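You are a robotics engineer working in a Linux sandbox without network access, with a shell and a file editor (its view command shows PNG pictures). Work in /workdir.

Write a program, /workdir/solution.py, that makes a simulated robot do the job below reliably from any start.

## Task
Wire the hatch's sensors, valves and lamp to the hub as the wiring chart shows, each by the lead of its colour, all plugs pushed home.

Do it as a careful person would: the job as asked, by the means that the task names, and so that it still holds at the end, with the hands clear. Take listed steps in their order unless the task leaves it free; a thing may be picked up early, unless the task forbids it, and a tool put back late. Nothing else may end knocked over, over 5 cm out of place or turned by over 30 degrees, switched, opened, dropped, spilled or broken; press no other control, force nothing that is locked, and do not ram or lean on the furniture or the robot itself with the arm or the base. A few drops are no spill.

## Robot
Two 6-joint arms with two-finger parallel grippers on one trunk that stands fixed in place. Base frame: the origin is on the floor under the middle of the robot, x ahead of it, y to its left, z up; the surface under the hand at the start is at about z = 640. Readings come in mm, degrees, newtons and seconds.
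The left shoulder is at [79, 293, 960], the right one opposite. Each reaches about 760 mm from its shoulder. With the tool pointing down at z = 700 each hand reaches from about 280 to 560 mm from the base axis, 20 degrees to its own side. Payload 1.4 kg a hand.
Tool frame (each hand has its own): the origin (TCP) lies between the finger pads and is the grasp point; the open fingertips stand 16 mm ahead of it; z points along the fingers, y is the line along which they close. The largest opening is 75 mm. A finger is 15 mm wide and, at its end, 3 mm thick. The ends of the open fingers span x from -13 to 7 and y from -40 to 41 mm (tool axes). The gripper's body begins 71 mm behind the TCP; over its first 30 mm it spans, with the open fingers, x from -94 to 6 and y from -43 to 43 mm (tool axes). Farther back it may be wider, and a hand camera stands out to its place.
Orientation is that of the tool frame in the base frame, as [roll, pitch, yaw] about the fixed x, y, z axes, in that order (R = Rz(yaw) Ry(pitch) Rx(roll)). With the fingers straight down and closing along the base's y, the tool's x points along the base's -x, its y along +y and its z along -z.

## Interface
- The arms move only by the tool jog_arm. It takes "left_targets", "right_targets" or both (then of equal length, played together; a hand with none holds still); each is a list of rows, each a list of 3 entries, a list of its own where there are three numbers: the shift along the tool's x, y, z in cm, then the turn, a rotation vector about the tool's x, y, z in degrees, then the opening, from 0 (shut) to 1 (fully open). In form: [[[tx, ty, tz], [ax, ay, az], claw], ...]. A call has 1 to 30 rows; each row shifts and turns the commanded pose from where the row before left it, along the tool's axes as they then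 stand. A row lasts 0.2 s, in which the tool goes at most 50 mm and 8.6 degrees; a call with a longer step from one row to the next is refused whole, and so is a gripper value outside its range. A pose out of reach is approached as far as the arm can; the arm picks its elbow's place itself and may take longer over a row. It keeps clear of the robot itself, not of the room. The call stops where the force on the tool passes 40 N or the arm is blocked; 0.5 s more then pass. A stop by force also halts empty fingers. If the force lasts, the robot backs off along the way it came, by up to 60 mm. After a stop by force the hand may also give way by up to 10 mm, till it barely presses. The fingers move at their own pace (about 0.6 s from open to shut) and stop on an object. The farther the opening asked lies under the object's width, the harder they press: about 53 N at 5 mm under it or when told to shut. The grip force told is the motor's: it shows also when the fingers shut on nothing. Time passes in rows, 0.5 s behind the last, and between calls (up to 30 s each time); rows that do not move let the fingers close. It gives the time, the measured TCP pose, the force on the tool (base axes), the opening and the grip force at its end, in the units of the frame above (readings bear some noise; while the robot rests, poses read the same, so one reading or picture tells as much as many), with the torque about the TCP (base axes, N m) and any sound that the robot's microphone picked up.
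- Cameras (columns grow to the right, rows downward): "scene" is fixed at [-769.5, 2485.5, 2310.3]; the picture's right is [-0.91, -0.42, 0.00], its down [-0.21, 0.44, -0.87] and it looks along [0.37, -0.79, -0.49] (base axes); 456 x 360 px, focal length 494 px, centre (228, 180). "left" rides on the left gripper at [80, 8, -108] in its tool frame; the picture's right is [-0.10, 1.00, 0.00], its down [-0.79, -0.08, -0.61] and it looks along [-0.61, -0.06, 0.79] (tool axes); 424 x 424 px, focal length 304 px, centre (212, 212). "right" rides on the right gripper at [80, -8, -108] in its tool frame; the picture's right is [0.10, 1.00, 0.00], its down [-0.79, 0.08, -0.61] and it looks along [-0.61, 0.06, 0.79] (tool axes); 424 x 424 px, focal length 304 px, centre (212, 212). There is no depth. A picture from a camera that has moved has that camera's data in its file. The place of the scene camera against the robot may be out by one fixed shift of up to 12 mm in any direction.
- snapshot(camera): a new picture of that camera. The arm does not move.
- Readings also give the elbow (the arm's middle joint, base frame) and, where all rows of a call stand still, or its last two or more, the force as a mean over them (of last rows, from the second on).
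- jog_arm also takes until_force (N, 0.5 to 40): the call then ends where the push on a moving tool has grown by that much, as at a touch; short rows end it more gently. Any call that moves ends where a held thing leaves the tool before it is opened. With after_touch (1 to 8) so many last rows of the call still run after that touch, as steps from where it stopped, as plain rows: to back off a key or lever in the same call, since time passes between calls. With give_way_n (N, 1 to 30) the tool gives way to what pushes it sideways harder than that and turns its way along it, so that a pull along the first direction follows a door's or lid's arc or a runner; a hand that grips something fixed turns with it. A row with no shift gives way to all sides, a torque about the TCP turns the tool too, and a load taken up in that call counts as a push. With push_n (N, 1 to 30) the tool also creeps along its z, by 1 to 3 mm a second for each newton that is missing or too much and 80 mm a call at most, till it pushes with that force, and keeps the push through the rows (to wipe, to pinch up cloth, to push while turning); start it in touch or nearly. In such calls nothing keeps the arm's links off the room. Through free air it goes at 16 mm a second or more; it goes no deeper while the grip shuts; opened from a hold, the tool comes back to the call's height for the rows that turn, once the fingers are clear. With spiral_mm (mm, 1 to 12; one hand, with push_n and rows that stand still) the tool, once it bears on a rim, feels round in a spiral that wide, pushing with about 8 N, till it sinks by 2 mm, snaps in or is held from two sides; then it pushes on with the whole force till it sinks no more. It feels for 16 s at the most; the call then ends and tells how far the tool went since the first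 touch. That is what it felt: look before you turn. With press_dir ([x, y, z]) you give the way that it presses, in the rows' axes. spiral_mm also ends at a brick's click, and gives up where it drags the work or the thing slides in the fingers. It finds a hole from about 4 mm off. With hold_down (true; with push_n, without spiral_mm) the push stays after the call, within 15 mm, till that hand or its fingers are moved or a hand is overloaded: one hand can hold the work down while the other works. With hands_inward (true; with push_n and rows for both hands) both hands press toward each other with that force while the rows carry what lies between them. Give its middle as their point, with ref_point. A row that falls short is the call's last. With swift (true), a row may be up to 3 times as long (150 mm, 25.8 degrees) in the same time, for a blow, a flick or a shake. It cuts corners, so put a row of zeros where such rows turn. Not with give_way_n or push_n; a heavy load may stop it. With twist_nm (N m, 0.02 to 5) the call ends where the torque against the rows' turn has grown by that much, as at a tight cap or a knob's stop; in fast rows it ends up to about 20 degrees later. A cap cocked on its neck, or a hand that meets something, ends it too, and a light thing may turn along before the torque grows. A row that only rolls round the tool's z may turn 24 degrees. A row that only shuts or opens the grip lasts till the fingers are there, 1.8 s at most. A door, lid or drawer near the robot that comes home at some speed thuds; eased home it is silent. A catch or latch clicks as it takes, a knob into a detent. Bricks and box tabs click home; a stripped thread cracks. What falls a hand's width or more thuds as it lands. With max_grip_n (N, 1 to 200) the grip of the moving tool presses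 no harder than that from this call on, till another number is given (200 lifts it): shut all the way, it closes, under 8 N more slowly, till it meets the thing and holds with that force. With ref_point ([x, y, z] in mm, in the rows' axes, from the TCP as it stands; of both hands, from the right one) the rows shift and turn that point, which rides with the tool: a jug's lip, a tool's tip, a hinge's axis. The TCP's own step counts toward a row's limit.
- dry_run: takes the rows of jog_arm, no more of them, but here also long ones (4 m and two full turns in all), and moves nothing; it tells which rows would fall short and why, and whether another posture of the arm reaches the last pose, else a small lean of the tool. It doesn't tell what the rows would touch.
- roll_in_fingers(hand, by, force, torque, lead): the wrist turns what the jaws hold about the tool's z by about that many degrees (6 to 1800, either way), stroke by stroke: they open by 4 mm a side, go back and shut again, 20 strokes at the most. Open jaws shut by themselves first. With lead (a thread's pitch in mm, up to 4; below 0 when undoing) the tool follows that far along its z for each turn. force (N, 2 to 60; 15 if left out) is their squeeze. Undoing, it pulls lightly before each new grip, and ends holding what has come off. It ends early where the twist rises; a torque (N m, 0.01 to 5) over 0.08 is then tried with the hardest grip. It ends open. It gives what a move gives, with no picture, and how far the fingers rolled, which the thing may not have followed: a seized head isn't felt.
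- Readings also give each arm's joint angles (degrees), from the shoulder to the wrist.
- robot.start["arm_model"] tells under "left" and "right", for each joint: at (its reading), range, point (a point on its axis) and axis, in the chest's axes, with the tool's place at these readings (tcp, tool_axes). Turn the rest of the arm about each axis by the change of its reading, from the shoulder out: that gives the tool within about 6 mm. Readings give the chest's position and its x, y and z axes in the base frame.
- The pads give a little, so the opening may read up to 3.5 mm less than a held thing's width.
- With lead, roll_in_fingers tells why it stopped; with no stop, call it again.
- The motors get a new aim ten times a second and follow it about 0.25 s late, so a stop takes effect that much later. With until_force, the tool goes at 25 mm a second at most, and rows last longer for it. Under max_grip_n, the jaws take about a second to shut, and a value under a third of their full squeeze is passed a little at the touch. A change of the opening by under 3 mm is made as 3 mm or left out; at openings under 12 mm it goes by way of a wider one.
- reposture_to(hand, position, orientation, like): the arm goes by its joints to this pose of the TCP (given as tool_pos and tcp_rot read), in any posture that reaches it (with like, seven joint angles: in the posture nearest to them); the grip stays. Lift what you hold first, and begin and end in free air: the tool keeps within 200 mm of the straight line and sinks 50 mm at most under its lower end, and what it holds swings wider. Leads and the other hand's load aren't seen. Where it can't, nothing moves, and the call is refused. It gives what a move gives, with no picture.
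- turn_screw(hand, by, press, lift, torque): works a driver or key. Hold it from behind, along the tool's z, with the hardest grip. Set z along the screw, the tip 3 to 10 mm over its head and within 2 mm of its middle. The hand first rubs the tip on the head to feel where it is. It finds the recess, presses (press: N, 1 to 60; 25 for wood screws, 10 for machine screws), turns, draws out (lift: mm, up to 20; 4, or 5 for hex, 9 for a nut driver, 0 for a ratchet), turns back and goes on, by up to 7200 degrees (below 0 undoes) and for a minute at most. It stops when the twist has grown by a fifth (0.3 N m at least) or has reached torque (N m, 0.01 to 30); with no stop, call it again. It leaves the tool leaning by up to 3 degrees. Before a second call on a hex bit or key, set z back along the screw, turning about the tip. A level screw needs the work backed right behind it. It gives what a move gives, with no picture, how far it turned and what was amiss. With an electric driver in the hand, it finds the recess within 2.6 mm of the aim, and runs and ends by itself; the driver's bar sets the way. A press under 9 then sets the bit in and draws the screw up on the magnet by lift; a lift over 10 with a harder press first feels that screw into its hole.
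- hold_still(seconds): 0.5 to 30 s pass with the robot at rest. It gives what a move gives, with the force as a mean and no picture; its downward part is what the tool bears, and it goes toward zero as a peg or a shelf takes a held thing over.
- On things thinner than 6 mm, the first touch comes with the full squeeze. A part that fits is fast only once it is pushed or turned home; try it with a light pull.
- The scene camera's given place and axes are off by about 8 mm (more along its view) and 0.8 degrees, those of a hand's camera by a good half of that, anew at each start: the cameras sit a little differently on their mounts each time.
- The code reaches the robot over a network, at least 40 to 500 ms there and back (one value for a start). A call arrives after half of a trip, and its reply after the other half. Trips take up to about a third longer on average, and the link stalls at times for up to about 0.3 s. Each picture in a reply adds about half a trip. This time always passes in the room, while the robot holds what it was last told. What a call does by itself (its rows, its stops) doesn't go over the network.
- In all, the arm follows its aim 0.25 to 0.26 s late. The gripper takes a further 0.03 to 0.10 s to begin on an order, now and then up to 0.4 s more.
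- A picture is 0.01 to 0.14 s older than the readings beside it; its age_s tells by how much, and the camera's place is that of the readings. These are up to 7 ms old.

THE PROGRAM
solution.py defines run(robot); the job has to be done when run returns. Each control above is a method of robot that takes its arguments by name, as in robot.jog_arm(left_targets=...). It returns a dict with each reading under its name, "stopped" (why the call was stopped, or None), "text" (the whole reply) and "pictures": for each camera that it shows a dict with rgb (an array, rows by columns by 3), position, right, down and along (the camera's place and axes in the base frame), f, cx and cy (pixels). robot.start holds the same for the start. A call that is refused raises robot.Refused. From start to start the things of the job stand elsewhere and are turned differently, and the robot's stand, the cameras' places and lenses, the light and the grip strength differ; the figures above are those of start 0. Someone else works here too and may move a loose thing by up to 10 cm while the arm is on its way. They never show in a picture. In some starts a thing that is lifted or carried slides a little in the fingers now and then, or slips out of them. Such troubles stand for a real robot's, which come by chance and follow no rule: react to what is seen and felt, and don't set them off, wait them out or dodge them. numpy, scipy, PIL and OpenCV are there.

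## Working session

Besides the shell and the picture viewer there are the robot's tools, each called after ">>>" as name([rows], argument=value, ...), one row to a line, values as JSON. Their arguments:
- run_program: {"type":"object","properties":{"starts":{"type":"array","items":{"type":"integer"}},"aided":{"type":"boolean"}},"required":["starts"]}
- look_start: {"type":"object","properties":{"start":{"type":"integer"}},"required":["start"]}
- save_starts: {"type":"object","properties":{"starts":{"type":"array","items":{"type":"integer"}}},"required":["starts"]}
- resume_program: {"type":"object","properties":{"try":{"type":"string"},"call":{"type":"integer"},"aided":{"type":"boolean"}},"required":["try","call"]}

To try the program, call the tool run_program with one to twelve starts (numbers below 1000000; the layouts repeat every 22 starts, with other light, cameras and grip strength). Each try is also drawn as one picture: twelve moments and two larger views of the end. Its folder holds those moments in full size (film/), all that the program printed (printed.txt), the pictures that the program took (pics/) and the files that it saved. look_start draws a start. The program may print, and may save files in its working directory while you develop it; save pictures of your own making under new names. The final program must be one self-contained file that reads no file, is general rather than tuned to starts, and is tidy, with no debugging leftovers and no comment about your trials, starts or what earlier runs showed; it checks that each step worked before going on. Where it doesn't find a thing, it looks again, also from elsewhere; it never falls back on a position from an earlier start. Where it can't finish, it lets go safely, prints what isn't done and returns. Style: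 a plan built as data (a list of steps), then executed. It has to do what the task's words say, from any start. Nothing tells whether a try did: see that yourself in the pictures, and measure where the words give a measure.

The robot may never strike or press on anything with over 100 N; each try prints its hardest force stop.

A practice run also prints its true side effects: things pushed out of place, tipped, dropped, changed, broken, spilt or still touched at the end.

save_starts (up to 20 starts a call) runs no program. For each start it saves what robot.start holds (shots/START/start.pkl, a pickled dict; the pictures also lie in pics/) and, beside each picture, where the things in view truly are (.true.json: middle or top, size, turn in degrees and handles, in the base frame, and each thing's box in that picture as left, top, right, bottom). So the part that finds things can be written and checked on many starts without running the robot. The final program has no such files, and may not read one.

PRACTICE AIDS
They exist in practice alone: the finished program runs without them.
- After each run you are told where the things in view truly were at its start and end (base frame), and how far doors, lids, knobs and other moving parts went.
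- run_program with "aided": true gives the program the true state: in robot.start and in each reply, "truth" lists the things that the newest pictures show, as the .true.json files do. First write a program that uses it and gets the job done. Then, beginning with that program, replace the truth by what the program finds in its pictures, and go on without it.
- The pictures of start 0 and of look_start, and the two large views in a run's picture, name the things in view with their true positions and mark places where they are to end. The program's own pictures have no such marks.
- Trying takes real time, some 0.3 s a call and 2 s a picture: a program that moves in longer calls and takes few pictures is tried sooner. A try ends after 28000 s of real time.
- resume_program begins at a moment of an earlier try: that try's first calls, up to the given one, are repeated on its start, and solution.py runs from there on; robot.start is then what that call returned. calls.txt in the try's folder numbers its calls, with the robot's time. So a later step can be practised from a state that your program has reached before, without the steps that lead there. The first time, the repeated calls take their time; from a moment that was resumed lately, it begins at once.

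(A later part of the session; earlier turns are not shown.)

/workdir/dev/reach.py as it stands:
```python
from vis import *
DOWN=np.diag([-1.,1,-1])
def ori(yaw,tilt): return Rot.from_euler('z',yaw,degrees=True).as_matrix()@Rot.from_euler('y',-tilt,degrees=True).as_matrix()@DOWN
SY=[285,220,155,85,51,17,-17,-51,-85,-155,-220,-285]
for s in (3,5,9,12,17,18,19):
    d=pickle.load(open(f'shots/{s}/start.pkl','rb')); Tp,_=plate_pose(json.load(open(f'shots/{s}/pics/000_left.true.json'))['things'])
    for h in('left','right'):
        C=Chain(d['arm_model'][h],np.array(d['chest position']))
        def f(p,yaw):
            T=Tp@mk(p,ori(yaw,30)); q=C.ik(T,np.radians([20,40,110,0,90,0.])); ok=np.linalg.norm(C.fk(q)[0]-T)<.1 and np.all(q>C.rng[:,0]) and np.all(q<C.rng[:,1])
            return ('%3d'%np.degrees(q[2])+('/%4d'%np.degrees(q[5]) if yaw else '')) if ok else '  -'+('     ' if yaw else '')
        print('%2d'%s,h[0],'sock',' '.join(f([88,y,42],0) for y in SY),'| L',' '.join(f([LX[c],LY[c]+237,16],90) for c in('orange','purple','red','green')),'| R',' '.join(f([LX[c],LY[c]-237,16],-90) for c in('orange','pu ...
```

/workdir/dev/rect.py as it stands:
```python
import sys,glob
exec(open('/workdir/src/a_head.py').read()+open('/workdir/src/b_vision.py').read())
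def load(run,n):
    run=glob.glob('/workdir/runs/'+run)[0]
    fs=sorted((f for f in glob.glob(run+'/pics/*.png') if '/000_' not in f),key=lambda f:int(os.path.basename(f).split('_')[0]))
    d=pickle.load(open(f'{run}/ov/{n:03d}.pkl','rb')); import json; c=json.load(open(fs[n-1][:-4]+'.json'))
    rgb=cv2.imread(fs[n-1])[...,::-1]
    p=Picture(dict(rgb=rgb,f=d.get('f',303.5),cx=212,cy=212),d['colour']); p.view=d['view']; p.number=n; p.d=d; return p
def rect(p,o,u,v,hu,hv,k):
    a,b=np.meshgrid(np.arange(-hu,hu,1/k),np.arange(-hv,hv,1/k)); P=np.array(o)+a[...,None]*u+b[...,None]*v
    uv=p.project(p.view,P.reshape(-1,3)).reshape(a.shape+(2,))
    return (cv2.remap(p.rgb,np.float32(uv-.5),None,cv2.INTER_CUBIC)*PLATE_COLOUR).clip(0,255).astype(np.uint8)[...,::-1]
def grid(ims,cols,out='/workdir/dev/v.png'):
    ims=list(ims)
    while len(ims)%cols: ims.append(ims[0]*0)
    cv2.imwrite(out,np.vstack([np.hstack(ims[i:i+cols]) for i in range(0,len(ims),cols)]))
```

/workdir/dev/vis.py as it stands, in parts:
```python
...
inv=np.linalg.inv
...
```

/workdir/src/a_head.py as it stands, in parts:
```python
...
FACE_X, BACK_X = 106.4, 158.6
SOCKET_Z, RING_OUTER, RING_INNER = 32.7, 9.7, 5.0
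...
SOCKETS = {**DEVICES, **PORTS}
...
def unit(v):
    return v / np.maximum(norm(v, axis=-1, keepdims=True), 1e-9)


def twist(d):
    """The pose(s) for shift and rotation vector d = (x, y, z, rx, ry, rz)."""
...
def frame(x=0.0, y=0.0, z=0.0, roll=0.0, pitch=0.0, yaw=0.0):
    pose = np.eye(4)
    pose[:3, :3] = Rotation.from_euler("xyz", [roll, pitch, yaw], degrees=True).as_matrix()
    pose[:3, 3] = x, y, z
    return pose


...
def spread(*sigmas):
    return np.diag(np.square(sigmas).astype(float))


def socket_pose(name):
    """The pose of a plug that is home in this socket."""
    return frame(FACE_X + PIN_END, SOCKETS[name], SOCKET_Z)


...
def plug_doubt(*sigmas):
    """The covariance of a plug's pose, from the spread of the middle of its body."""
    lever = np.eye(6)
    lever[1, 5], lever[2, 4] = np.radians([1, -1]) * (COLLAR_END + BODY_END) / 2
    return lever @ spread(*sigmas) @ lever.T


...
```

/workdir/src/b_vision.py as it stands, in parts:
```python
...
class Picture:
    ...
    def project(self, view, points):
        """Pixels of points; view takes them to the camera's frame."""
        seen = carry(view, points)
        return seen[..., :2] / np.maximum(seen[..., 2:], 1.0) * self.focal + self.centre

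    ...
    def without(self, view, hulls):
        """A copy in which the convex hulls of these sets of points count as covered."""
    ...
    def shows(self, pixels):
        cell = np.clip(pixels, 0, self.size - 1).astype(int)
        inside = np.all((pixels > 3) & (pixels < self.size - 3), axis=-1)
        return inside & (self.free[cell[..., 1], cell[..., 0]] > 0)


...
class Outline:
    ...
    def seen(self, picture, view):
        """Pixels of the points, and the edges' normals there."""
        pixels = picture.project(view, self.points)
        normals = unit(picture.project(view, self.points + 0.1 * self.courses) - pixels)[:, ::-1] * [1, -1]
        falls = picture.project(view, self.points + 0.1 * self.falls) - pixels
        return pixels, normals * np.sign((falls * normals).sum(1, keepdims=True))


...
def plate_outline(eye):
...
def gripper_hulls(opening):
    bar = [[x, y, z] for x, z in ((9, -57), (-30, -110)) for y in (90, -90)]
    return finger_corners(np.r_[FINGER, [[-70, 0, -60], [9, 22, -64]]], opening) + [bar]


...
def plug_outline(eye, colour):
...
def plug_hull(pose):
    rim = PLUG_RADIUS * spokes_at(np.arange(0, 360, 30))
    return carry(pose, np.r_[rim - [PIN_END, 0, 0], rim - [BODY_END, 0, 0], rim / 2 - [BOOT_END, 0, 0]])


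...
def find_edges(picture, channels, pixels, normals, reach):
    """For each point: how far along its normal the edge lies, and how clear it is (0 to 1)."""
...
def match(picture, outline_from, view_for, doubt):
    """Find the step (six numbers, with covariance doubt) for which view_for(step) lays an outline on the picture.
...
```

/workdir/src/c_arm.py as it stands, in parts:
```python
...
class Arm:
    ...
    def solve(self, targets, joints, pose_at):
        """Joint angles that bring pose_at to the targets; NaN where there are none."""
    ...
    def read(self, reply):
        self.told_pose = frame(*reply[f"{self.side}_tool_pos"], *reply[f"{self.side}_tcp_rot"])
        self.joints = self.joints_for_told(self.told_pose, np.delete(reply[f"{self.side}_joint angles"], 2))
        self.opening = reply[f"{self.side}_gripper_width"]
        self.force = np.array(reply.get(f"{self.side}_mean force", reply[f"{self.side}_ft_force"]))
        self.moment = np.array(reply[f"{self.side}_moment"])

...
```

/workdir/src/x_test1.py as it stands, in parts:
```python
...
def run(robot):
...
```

View /workdir/dev/v.png

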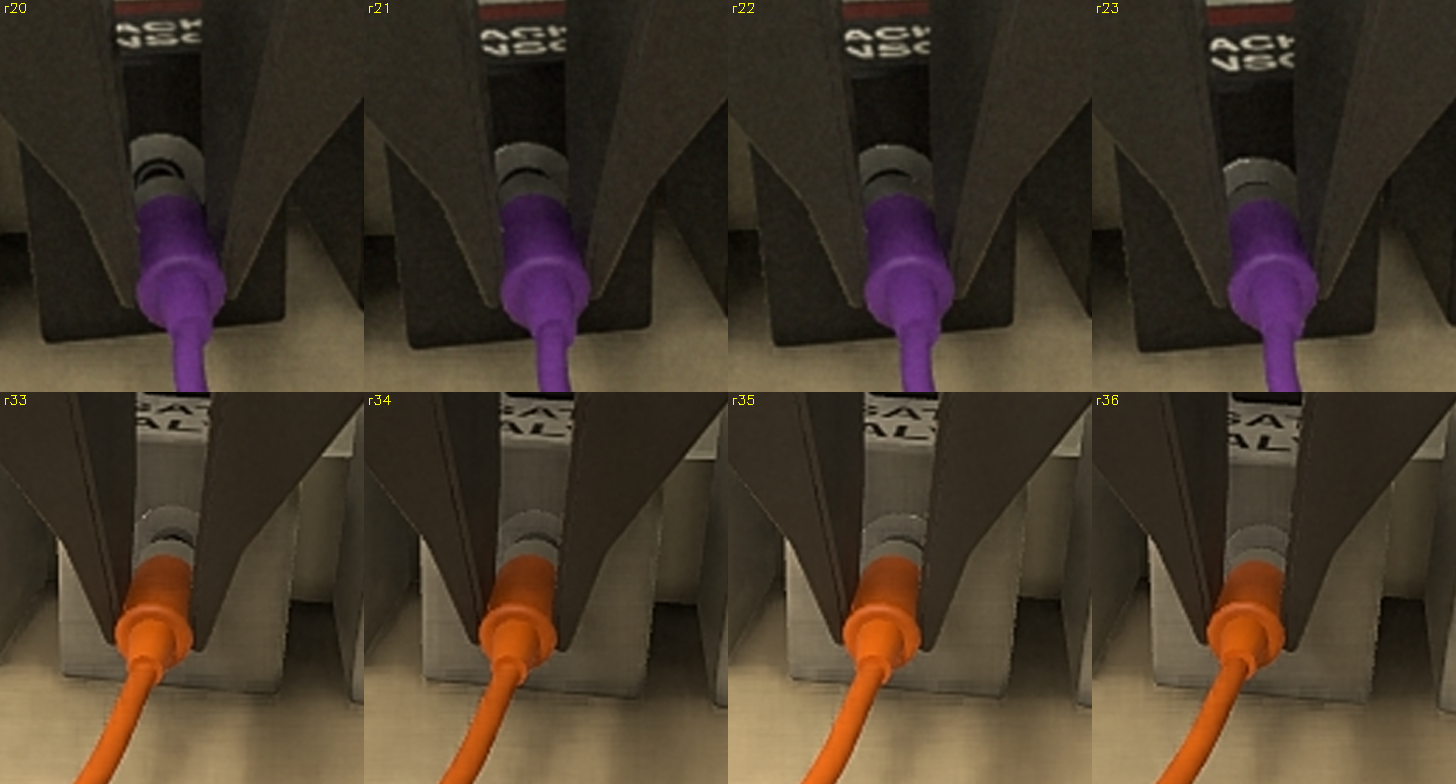

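```bash
cd /workdir; cd /workdir && PYTHONPATH=dev python dev/reach.py; python - <<'E'
exec(open('/workdir/dev/rect.py').read())
sys.path.insert(0,'/workdir/dev')
LX=dict(green=-144,red=-108,blue=-72,yellow=-36,purple=0,orange=36)
LY=dict(green=35,red=-35,blue=35,yellow=-35,purple=35,orange=-35)
np.set_printoptions(precision=2,floatmode='fixed')
# triangulate lying plugs over all views before the grasp
for run in('004_start8','004_start1','006_start8','006_start1'):
  k=35 if run[2]=='4' else 32
  for sg,ns in((1,[2,3,4,5,11,12,13,14]),(-1,[7,8,9,10,k,k+1,k+2,k+3])):
    P=[load(run,n) for n in ns]
    P=[p.without(inv(p.d['mount']),gripper_hulls(p.d['opening'])) for p in P if p.d['held'] is None]
    for col in('yellow','orange')+(('purple',) if sg>0 else ()):
        T=frame(LX[col],LY[col]+sg*271,6.2,yaw=90*sg); D=plug_doubt(2,2,2,.01,1,2)
        I=np.zeros((6,6));b=np.zeros(6);c=0
        for p in P:
            f=match(p,lambda e:plug_outline(e,col),lambda s:p.view@T@twist(s),D)
            if f.share>.7 and f.count>30:
                W=f.information@inv(np.eye(6)+spread(.5,.5,.5,.01,.01,.01)@f.information); I+=W;b+=W@f.step;c+=1
        D=plug_doubt(5,5,5,.01,.01,2); x=np.linalg.solve(I+inv(D),b)
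        print(run,sg,col,c,x[:3],np.sqrt(np.diag(inv(I+inv(D))))[:3])
E
```

```text
004_start8 1 yellow 3 [-0.19 -0.48 -0.64] [0.34 0.61 1.71]
004_start8 1 orange 5 [-0.05 -0.43 -0.62] [0.25 0.55 0.70]
004_start8 1 purple 6 [ 0.37  0.13 -0.23] [0.33 0.27 0.37]
004_start8 -1 yellow 7 [-0.69  0.13  0.35] [0.28 0.25 0.32]
004_start8 -1 orange 6 [-0.24  2.02 -1.01] [0.31 0.29 0.33]
004_start1 1 yellow 3 [-0.46 -0.52 -1.95] [0.39 0.43 0.92]
004_start1 1 orange 4 [-0.02 -0.11 -0.91] [0.30 0.56 0.71]
004_start1 1 purple 7 [ 0.01  0.44 -0.13] [0.26 0.26 0.32]
004_start1 -1 yellow 7 [-0.77 -0.03  0.23] [0.27 0.24 0.32]
004_start1 -1 orange 6 [-0.37  1.89 -0.98] [0.31 0.28 0.32]
006_start8 1 yellow 3 [-0.24 -0.48 -0.76] [0.34 0.61 1.73]
006_start8 1 orange 5 [-0.08 -0.46 -0.65] [0.25 0.54 0.70]
006_start8 1 purple 6 [ 0.08  0.40 -0.07] [0.33 0.27 0.37]
006_start8 -1 yellow 6 [-0.74  0.16  0.36] [0.31 0.27 0.33]
006_start8 -1 orange 5 [-0.60 -0.17 -0.14] [0.37 0.30 0.33]
006_start1 1 yellow 3 [-0.32 -0.51 -1.69] [0.39 0.43 0.91]
006_start1 1 orange 4 [ 0.00 -0.13 -0.83] [0.30 0.56 0.71]
006_start1 1 purple 6 [ 0.08  0.19 -0.15] [0.32 0.27 0.37]
006_start1 -1 yellow 6 [-0.67  0.10  0.13] [0.31 0.26 0.32]
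006_start1 -1 orange 5 [-0.79 -0.19 -0.03] [0.37 0.29 0.33]Traceback (most recent call last):
  File "/workdir/dev/reach.py", line 1, in <module>
    from vis import *
  File "/workdir/dev/vis.py", line 2, in <module>
    import numpy as np, cv2
ModuleNotFoundError: No module named 'cv2'
```

```bash
cd /workdir; python dev/reach.py; cat > dev/bundle.py <<'E'
exec(open('/workdir/dev/rect.py').read())
np.set_printoptions(precision=2,floatmode='fixed')
names=['ringx','ringz','ro','ri','inx','devtop','hubtop','back','devhalf','hubhalf','near','side','sidex','greyx','hubx']
def basis(o):
    P=o.points;B=np.zeros((len(P),len(names),3)); ys=np.array(list(SOCKETS.values())); k=np.abs(P[:,1:2]-ys).argmin(1); d=P-np.c_[np.full(len(P),FACE_X),ys[k],np.full(len(P),SOCKET_Z)]; r=norm(d[:,1:],axis=1)
    n=names.index; ring=(r<11)&(np.abs(d[:,0])<4); hub=np.abs(P[:,1])<110; plate=o.channels=='red'; box=~ring&~plate
    B[ring,n('ringx'),0]=1;B[ring,n('ringz'),2]=1; u=unit(d*[0,1,1])
    B[ring&(r>8),n('ro')]=u[ring&(r>8)];B[ring&(r<8),n('ri')]=u[ring&(r<8)];B[ring&(r<8),n('inx'),0]=1
    top=box&(np.abs(o.courses[:,2])<.5)&(P[:,2]>50); B[top&~hub,n('devtop'),2]=1;B[top&hub,n('hubtop'),2]=1
    B[top&(np.abs(o.courses[:,1])>.5),n('back'),0]=1
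    sd=box&(np.abs(o.courses[:,1])<.5); B[sd&~hub,n('devhalf'),1]=np.sign(d[sd&~hub,1]);B[sd&hub,n('hubhalf'),1]=np.sign(P[sd&hub,1])
    B[plate&(np.abs(o.courses[:,1])>.5),n('near'),0]=-1; m=plate&(np.abs(o.courses[:,0])>.5);B[m,n('side'),1]=np.sign(P[m,1])
    B[box&(np.abs(o.courses[:,2])>.5),n('sidex'),0]=1; B[o.channels=='blue',n('greyx'),0]=1;B[box&hub&(P[:,2]<2),n('hubx'),0]=1
    return B
for run in sys.argv[1:]:
  for side in('left','right'):
    H=np.zeros((len(names),)*2);g=np.zeros(len(names))
    for f in sorted(glob.glob(f'/workdir/runs/{run}/ov/*.pkl')):
        p=load(run,int(f[-7:-4])); d=p.d
        if d['side']!=side or norm(d['force'])>6: continue
        p=p.without(inv(d['mount']),gripper_hulls(d['opening'])+([] if d['held'] is None else [plug_hull(d['held'])])).without(p.view,[plug_hull(socket_pose(n)) for n in d['filled']])
        o=plate_outline(inv(p.view)[:3,3]); px,nr=o.seen(p,p.view); off,cl=find_edges(p,o.channels,px,nr,2); w=p.shows(px)*cl/(1+(off/.8)**2)
        A=((p.project(twist(.01*np.eye(6))@p.view,o.points)-px)*nr).sum(2).T/.01; B=basis(o)
        C=np.array([((p.project(p.view,o.points+.01*B[:,j])-px)*nr).sum(1)/.01 for j in range(len(names))]).T
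        AA=inv((A.T*w)@A+1e-3*np.eye(6)); CA=(C.T*w)@A
        H+=(C.T*w)@C-CA@AA@CA.T; g+=(C.T*w)@off-CA@AA@((A.T*w)@off)
    x=np.linalg.solve(H+.05*np.eye(len(names)),g); print(run,side[0],' '.join('%s %.1f'%a for a in zip(names,x)))
print(np.sqrt(np.diag(inv(H)))*.4)
E
python dev/bundle.py 004_start8 004_start1 006_start8 006_start1
```

```text
 3 l sock  87  74  55   -   -   -   -   -   -   -   -   - | L   -        -        -        -      | R   -        -        -        -     
 3 r sock   -  61  81  95 100 105 108 110 112 112 109 102 | L  79/ -49  72/ -40 115/ -36 105/ -26 | R 102/  72 114/  83 140/  63 151/  79
 5 l sock  80  66  43   -   -   -   -   -   -   -   -   - | L   -        -        -        -      | R   -        -        -        -     
 5 r sock   -  40  66  82  88  92  96  98 100 100  97  90 | L  62/ -52  56/ -43 107/ -40  98/ -30 | R  89/  74 102/  84 131/  67 141/  81
 9 l sock 106 108 107 103  99  94  89  82  73  48   -   - | L  96/  98 110/  86 135/ 102 148/  83 | R   -       64/ -40  71/ -26 100/ -27
 9 r sock   -   -   -   -   -   -   -  33  51  72  84  92 | L   -        -        -        -      | R  66/ 113   -        -        -     
12 l sock  92  84  71  49  28   -   -   -   -   -   -   - | L   -       79/ 116   -        -      | R   -        -        -        -     
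12 r sock   -   -  31  64  73  80  86  90  94  98  99  96 | L  26/ -45   -       89/ -34  75/ -26 | R  89/  85  98/  97 132/  83 137/ 101
17 l sock 125 128 126 121 117 112 107 100  92  72  41   - | L 116/ 100 129/  86 150/ 108 163/  82 | R  43/ -32  83/ -34  83/ -19 109/ -19
17 r sock   -   -   -   -  37  58  72  83  92 107 118 125 | L   -        -        -        -      | R   -        -        -        -     
18 l sock  99  95  86  72  63  51  30   -   -   -   -   - | L  67/ 117  92/ 109   -        -      | R   -        -        -       37/ -22
18 r sock   -   -   -  23  47  60  69  76  82  90  93  94 | L   -        -       66/ -31  42/ -25 | R  81/  94  87/ 105 125/  96 127/ 113
19 l sock 102 109 112 111 109 107 103  99  94  79  59   - | L 103/  85 112/  71 142/  82 148/  60 | R  56/ -43  88/ -46  98/ -30 121/ -31
19 r sock   -   -   -   -   -   -   -   -  32  66  83  95 | L   -        -        -        -      | R   -        -        -        -     
004_start8 l ringx -1.6 ringz 1.1 ro 0.0 ri -0.1 inx 0.0 devtop 1.0 hubtop 1.0 back -0.6 devhalf 0.2 hubhalf -0.1 near 1.3 side 0.3 sidex -0.2 greyx 0.4 hubx -0.1
004_start8 r ringx -0.8 ringz 0.5 ro -0.2 ri -0.1 inx -0.1 devtop 0.3 hubtop 0.4 back -0.2 devhalf -0.0 hubhalf 0.1 near 0.2 side -0.2 sidex 0.2 greyx 0.8 hubx -0.3
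004_start1 l ringx -1.8 ringz 1.1 ro 0.2 ri -0.2 inx 0.1 devtop 0.9 hubtop 1.0 back -1.1 devhalf 0.1 hubhalf -0.0 near 2.0 side 0.3 sidex -0.3 greyx -0.3 hubx -0.2
004_start1 r ringx -1.0 ringz 0.4 ro -0.2 ri -0.1 inx -0.0 devtop 0.0 hubtop 0.2 back 0.4 devhalf -0.1 hubhalf 0.4 near 0.5 side -0.3 sidex 0.0 greyx 0.5 hubx -0.4
006_start8 l ringx -1.5 ringz 1.1 ro 0.0 ri -0.1 inx 0.0 devtop 1.0 hubtop 1.0 back -0.6 devhalf 0.2 hubhalf 0.0 near 1.4 side 0.4 sidex -0.1 greyx 0.6 hubx -0.1
006_start8 r ringx -0.7 ringz 0.3 ro -0.2 ri -0.1 inx -0.0 devtop 0.2 hubtop 0.2 back -0.2 devhalf -0.0 hubhalf 0.2 near 0.0 side -0.2 sidex 0.4 greyx 0.7 hubx -0.4
006_start1 l ringx -1.9 ringz 1.1 ro 0.2 ri -0.1 inx 0.1 devtop 1.0 hubtop 1.0 back -1.2 devhalf 0.1 hubhalf -0.1 near 2.0 side 0.3 sidex -0.3 greyx -0.1 hubx -0.2
006_start1 r ringx -1.0 ringz 0.4 ro -0.2 ri -0.1 inx -0.0 devtop 0.1 hubtop 0.3 back 0.4 devhalf -0.1 hubhalf 0.4 near 0.5 side -0.2 sidex 0.0 greyx 0.6 hubx -0.3
[0.26 0.17 0.02 0.02 0.04 0.32 0.20 0.46 0.64 0.25 0.49 0.22 0.53 0.24 0.23]
```

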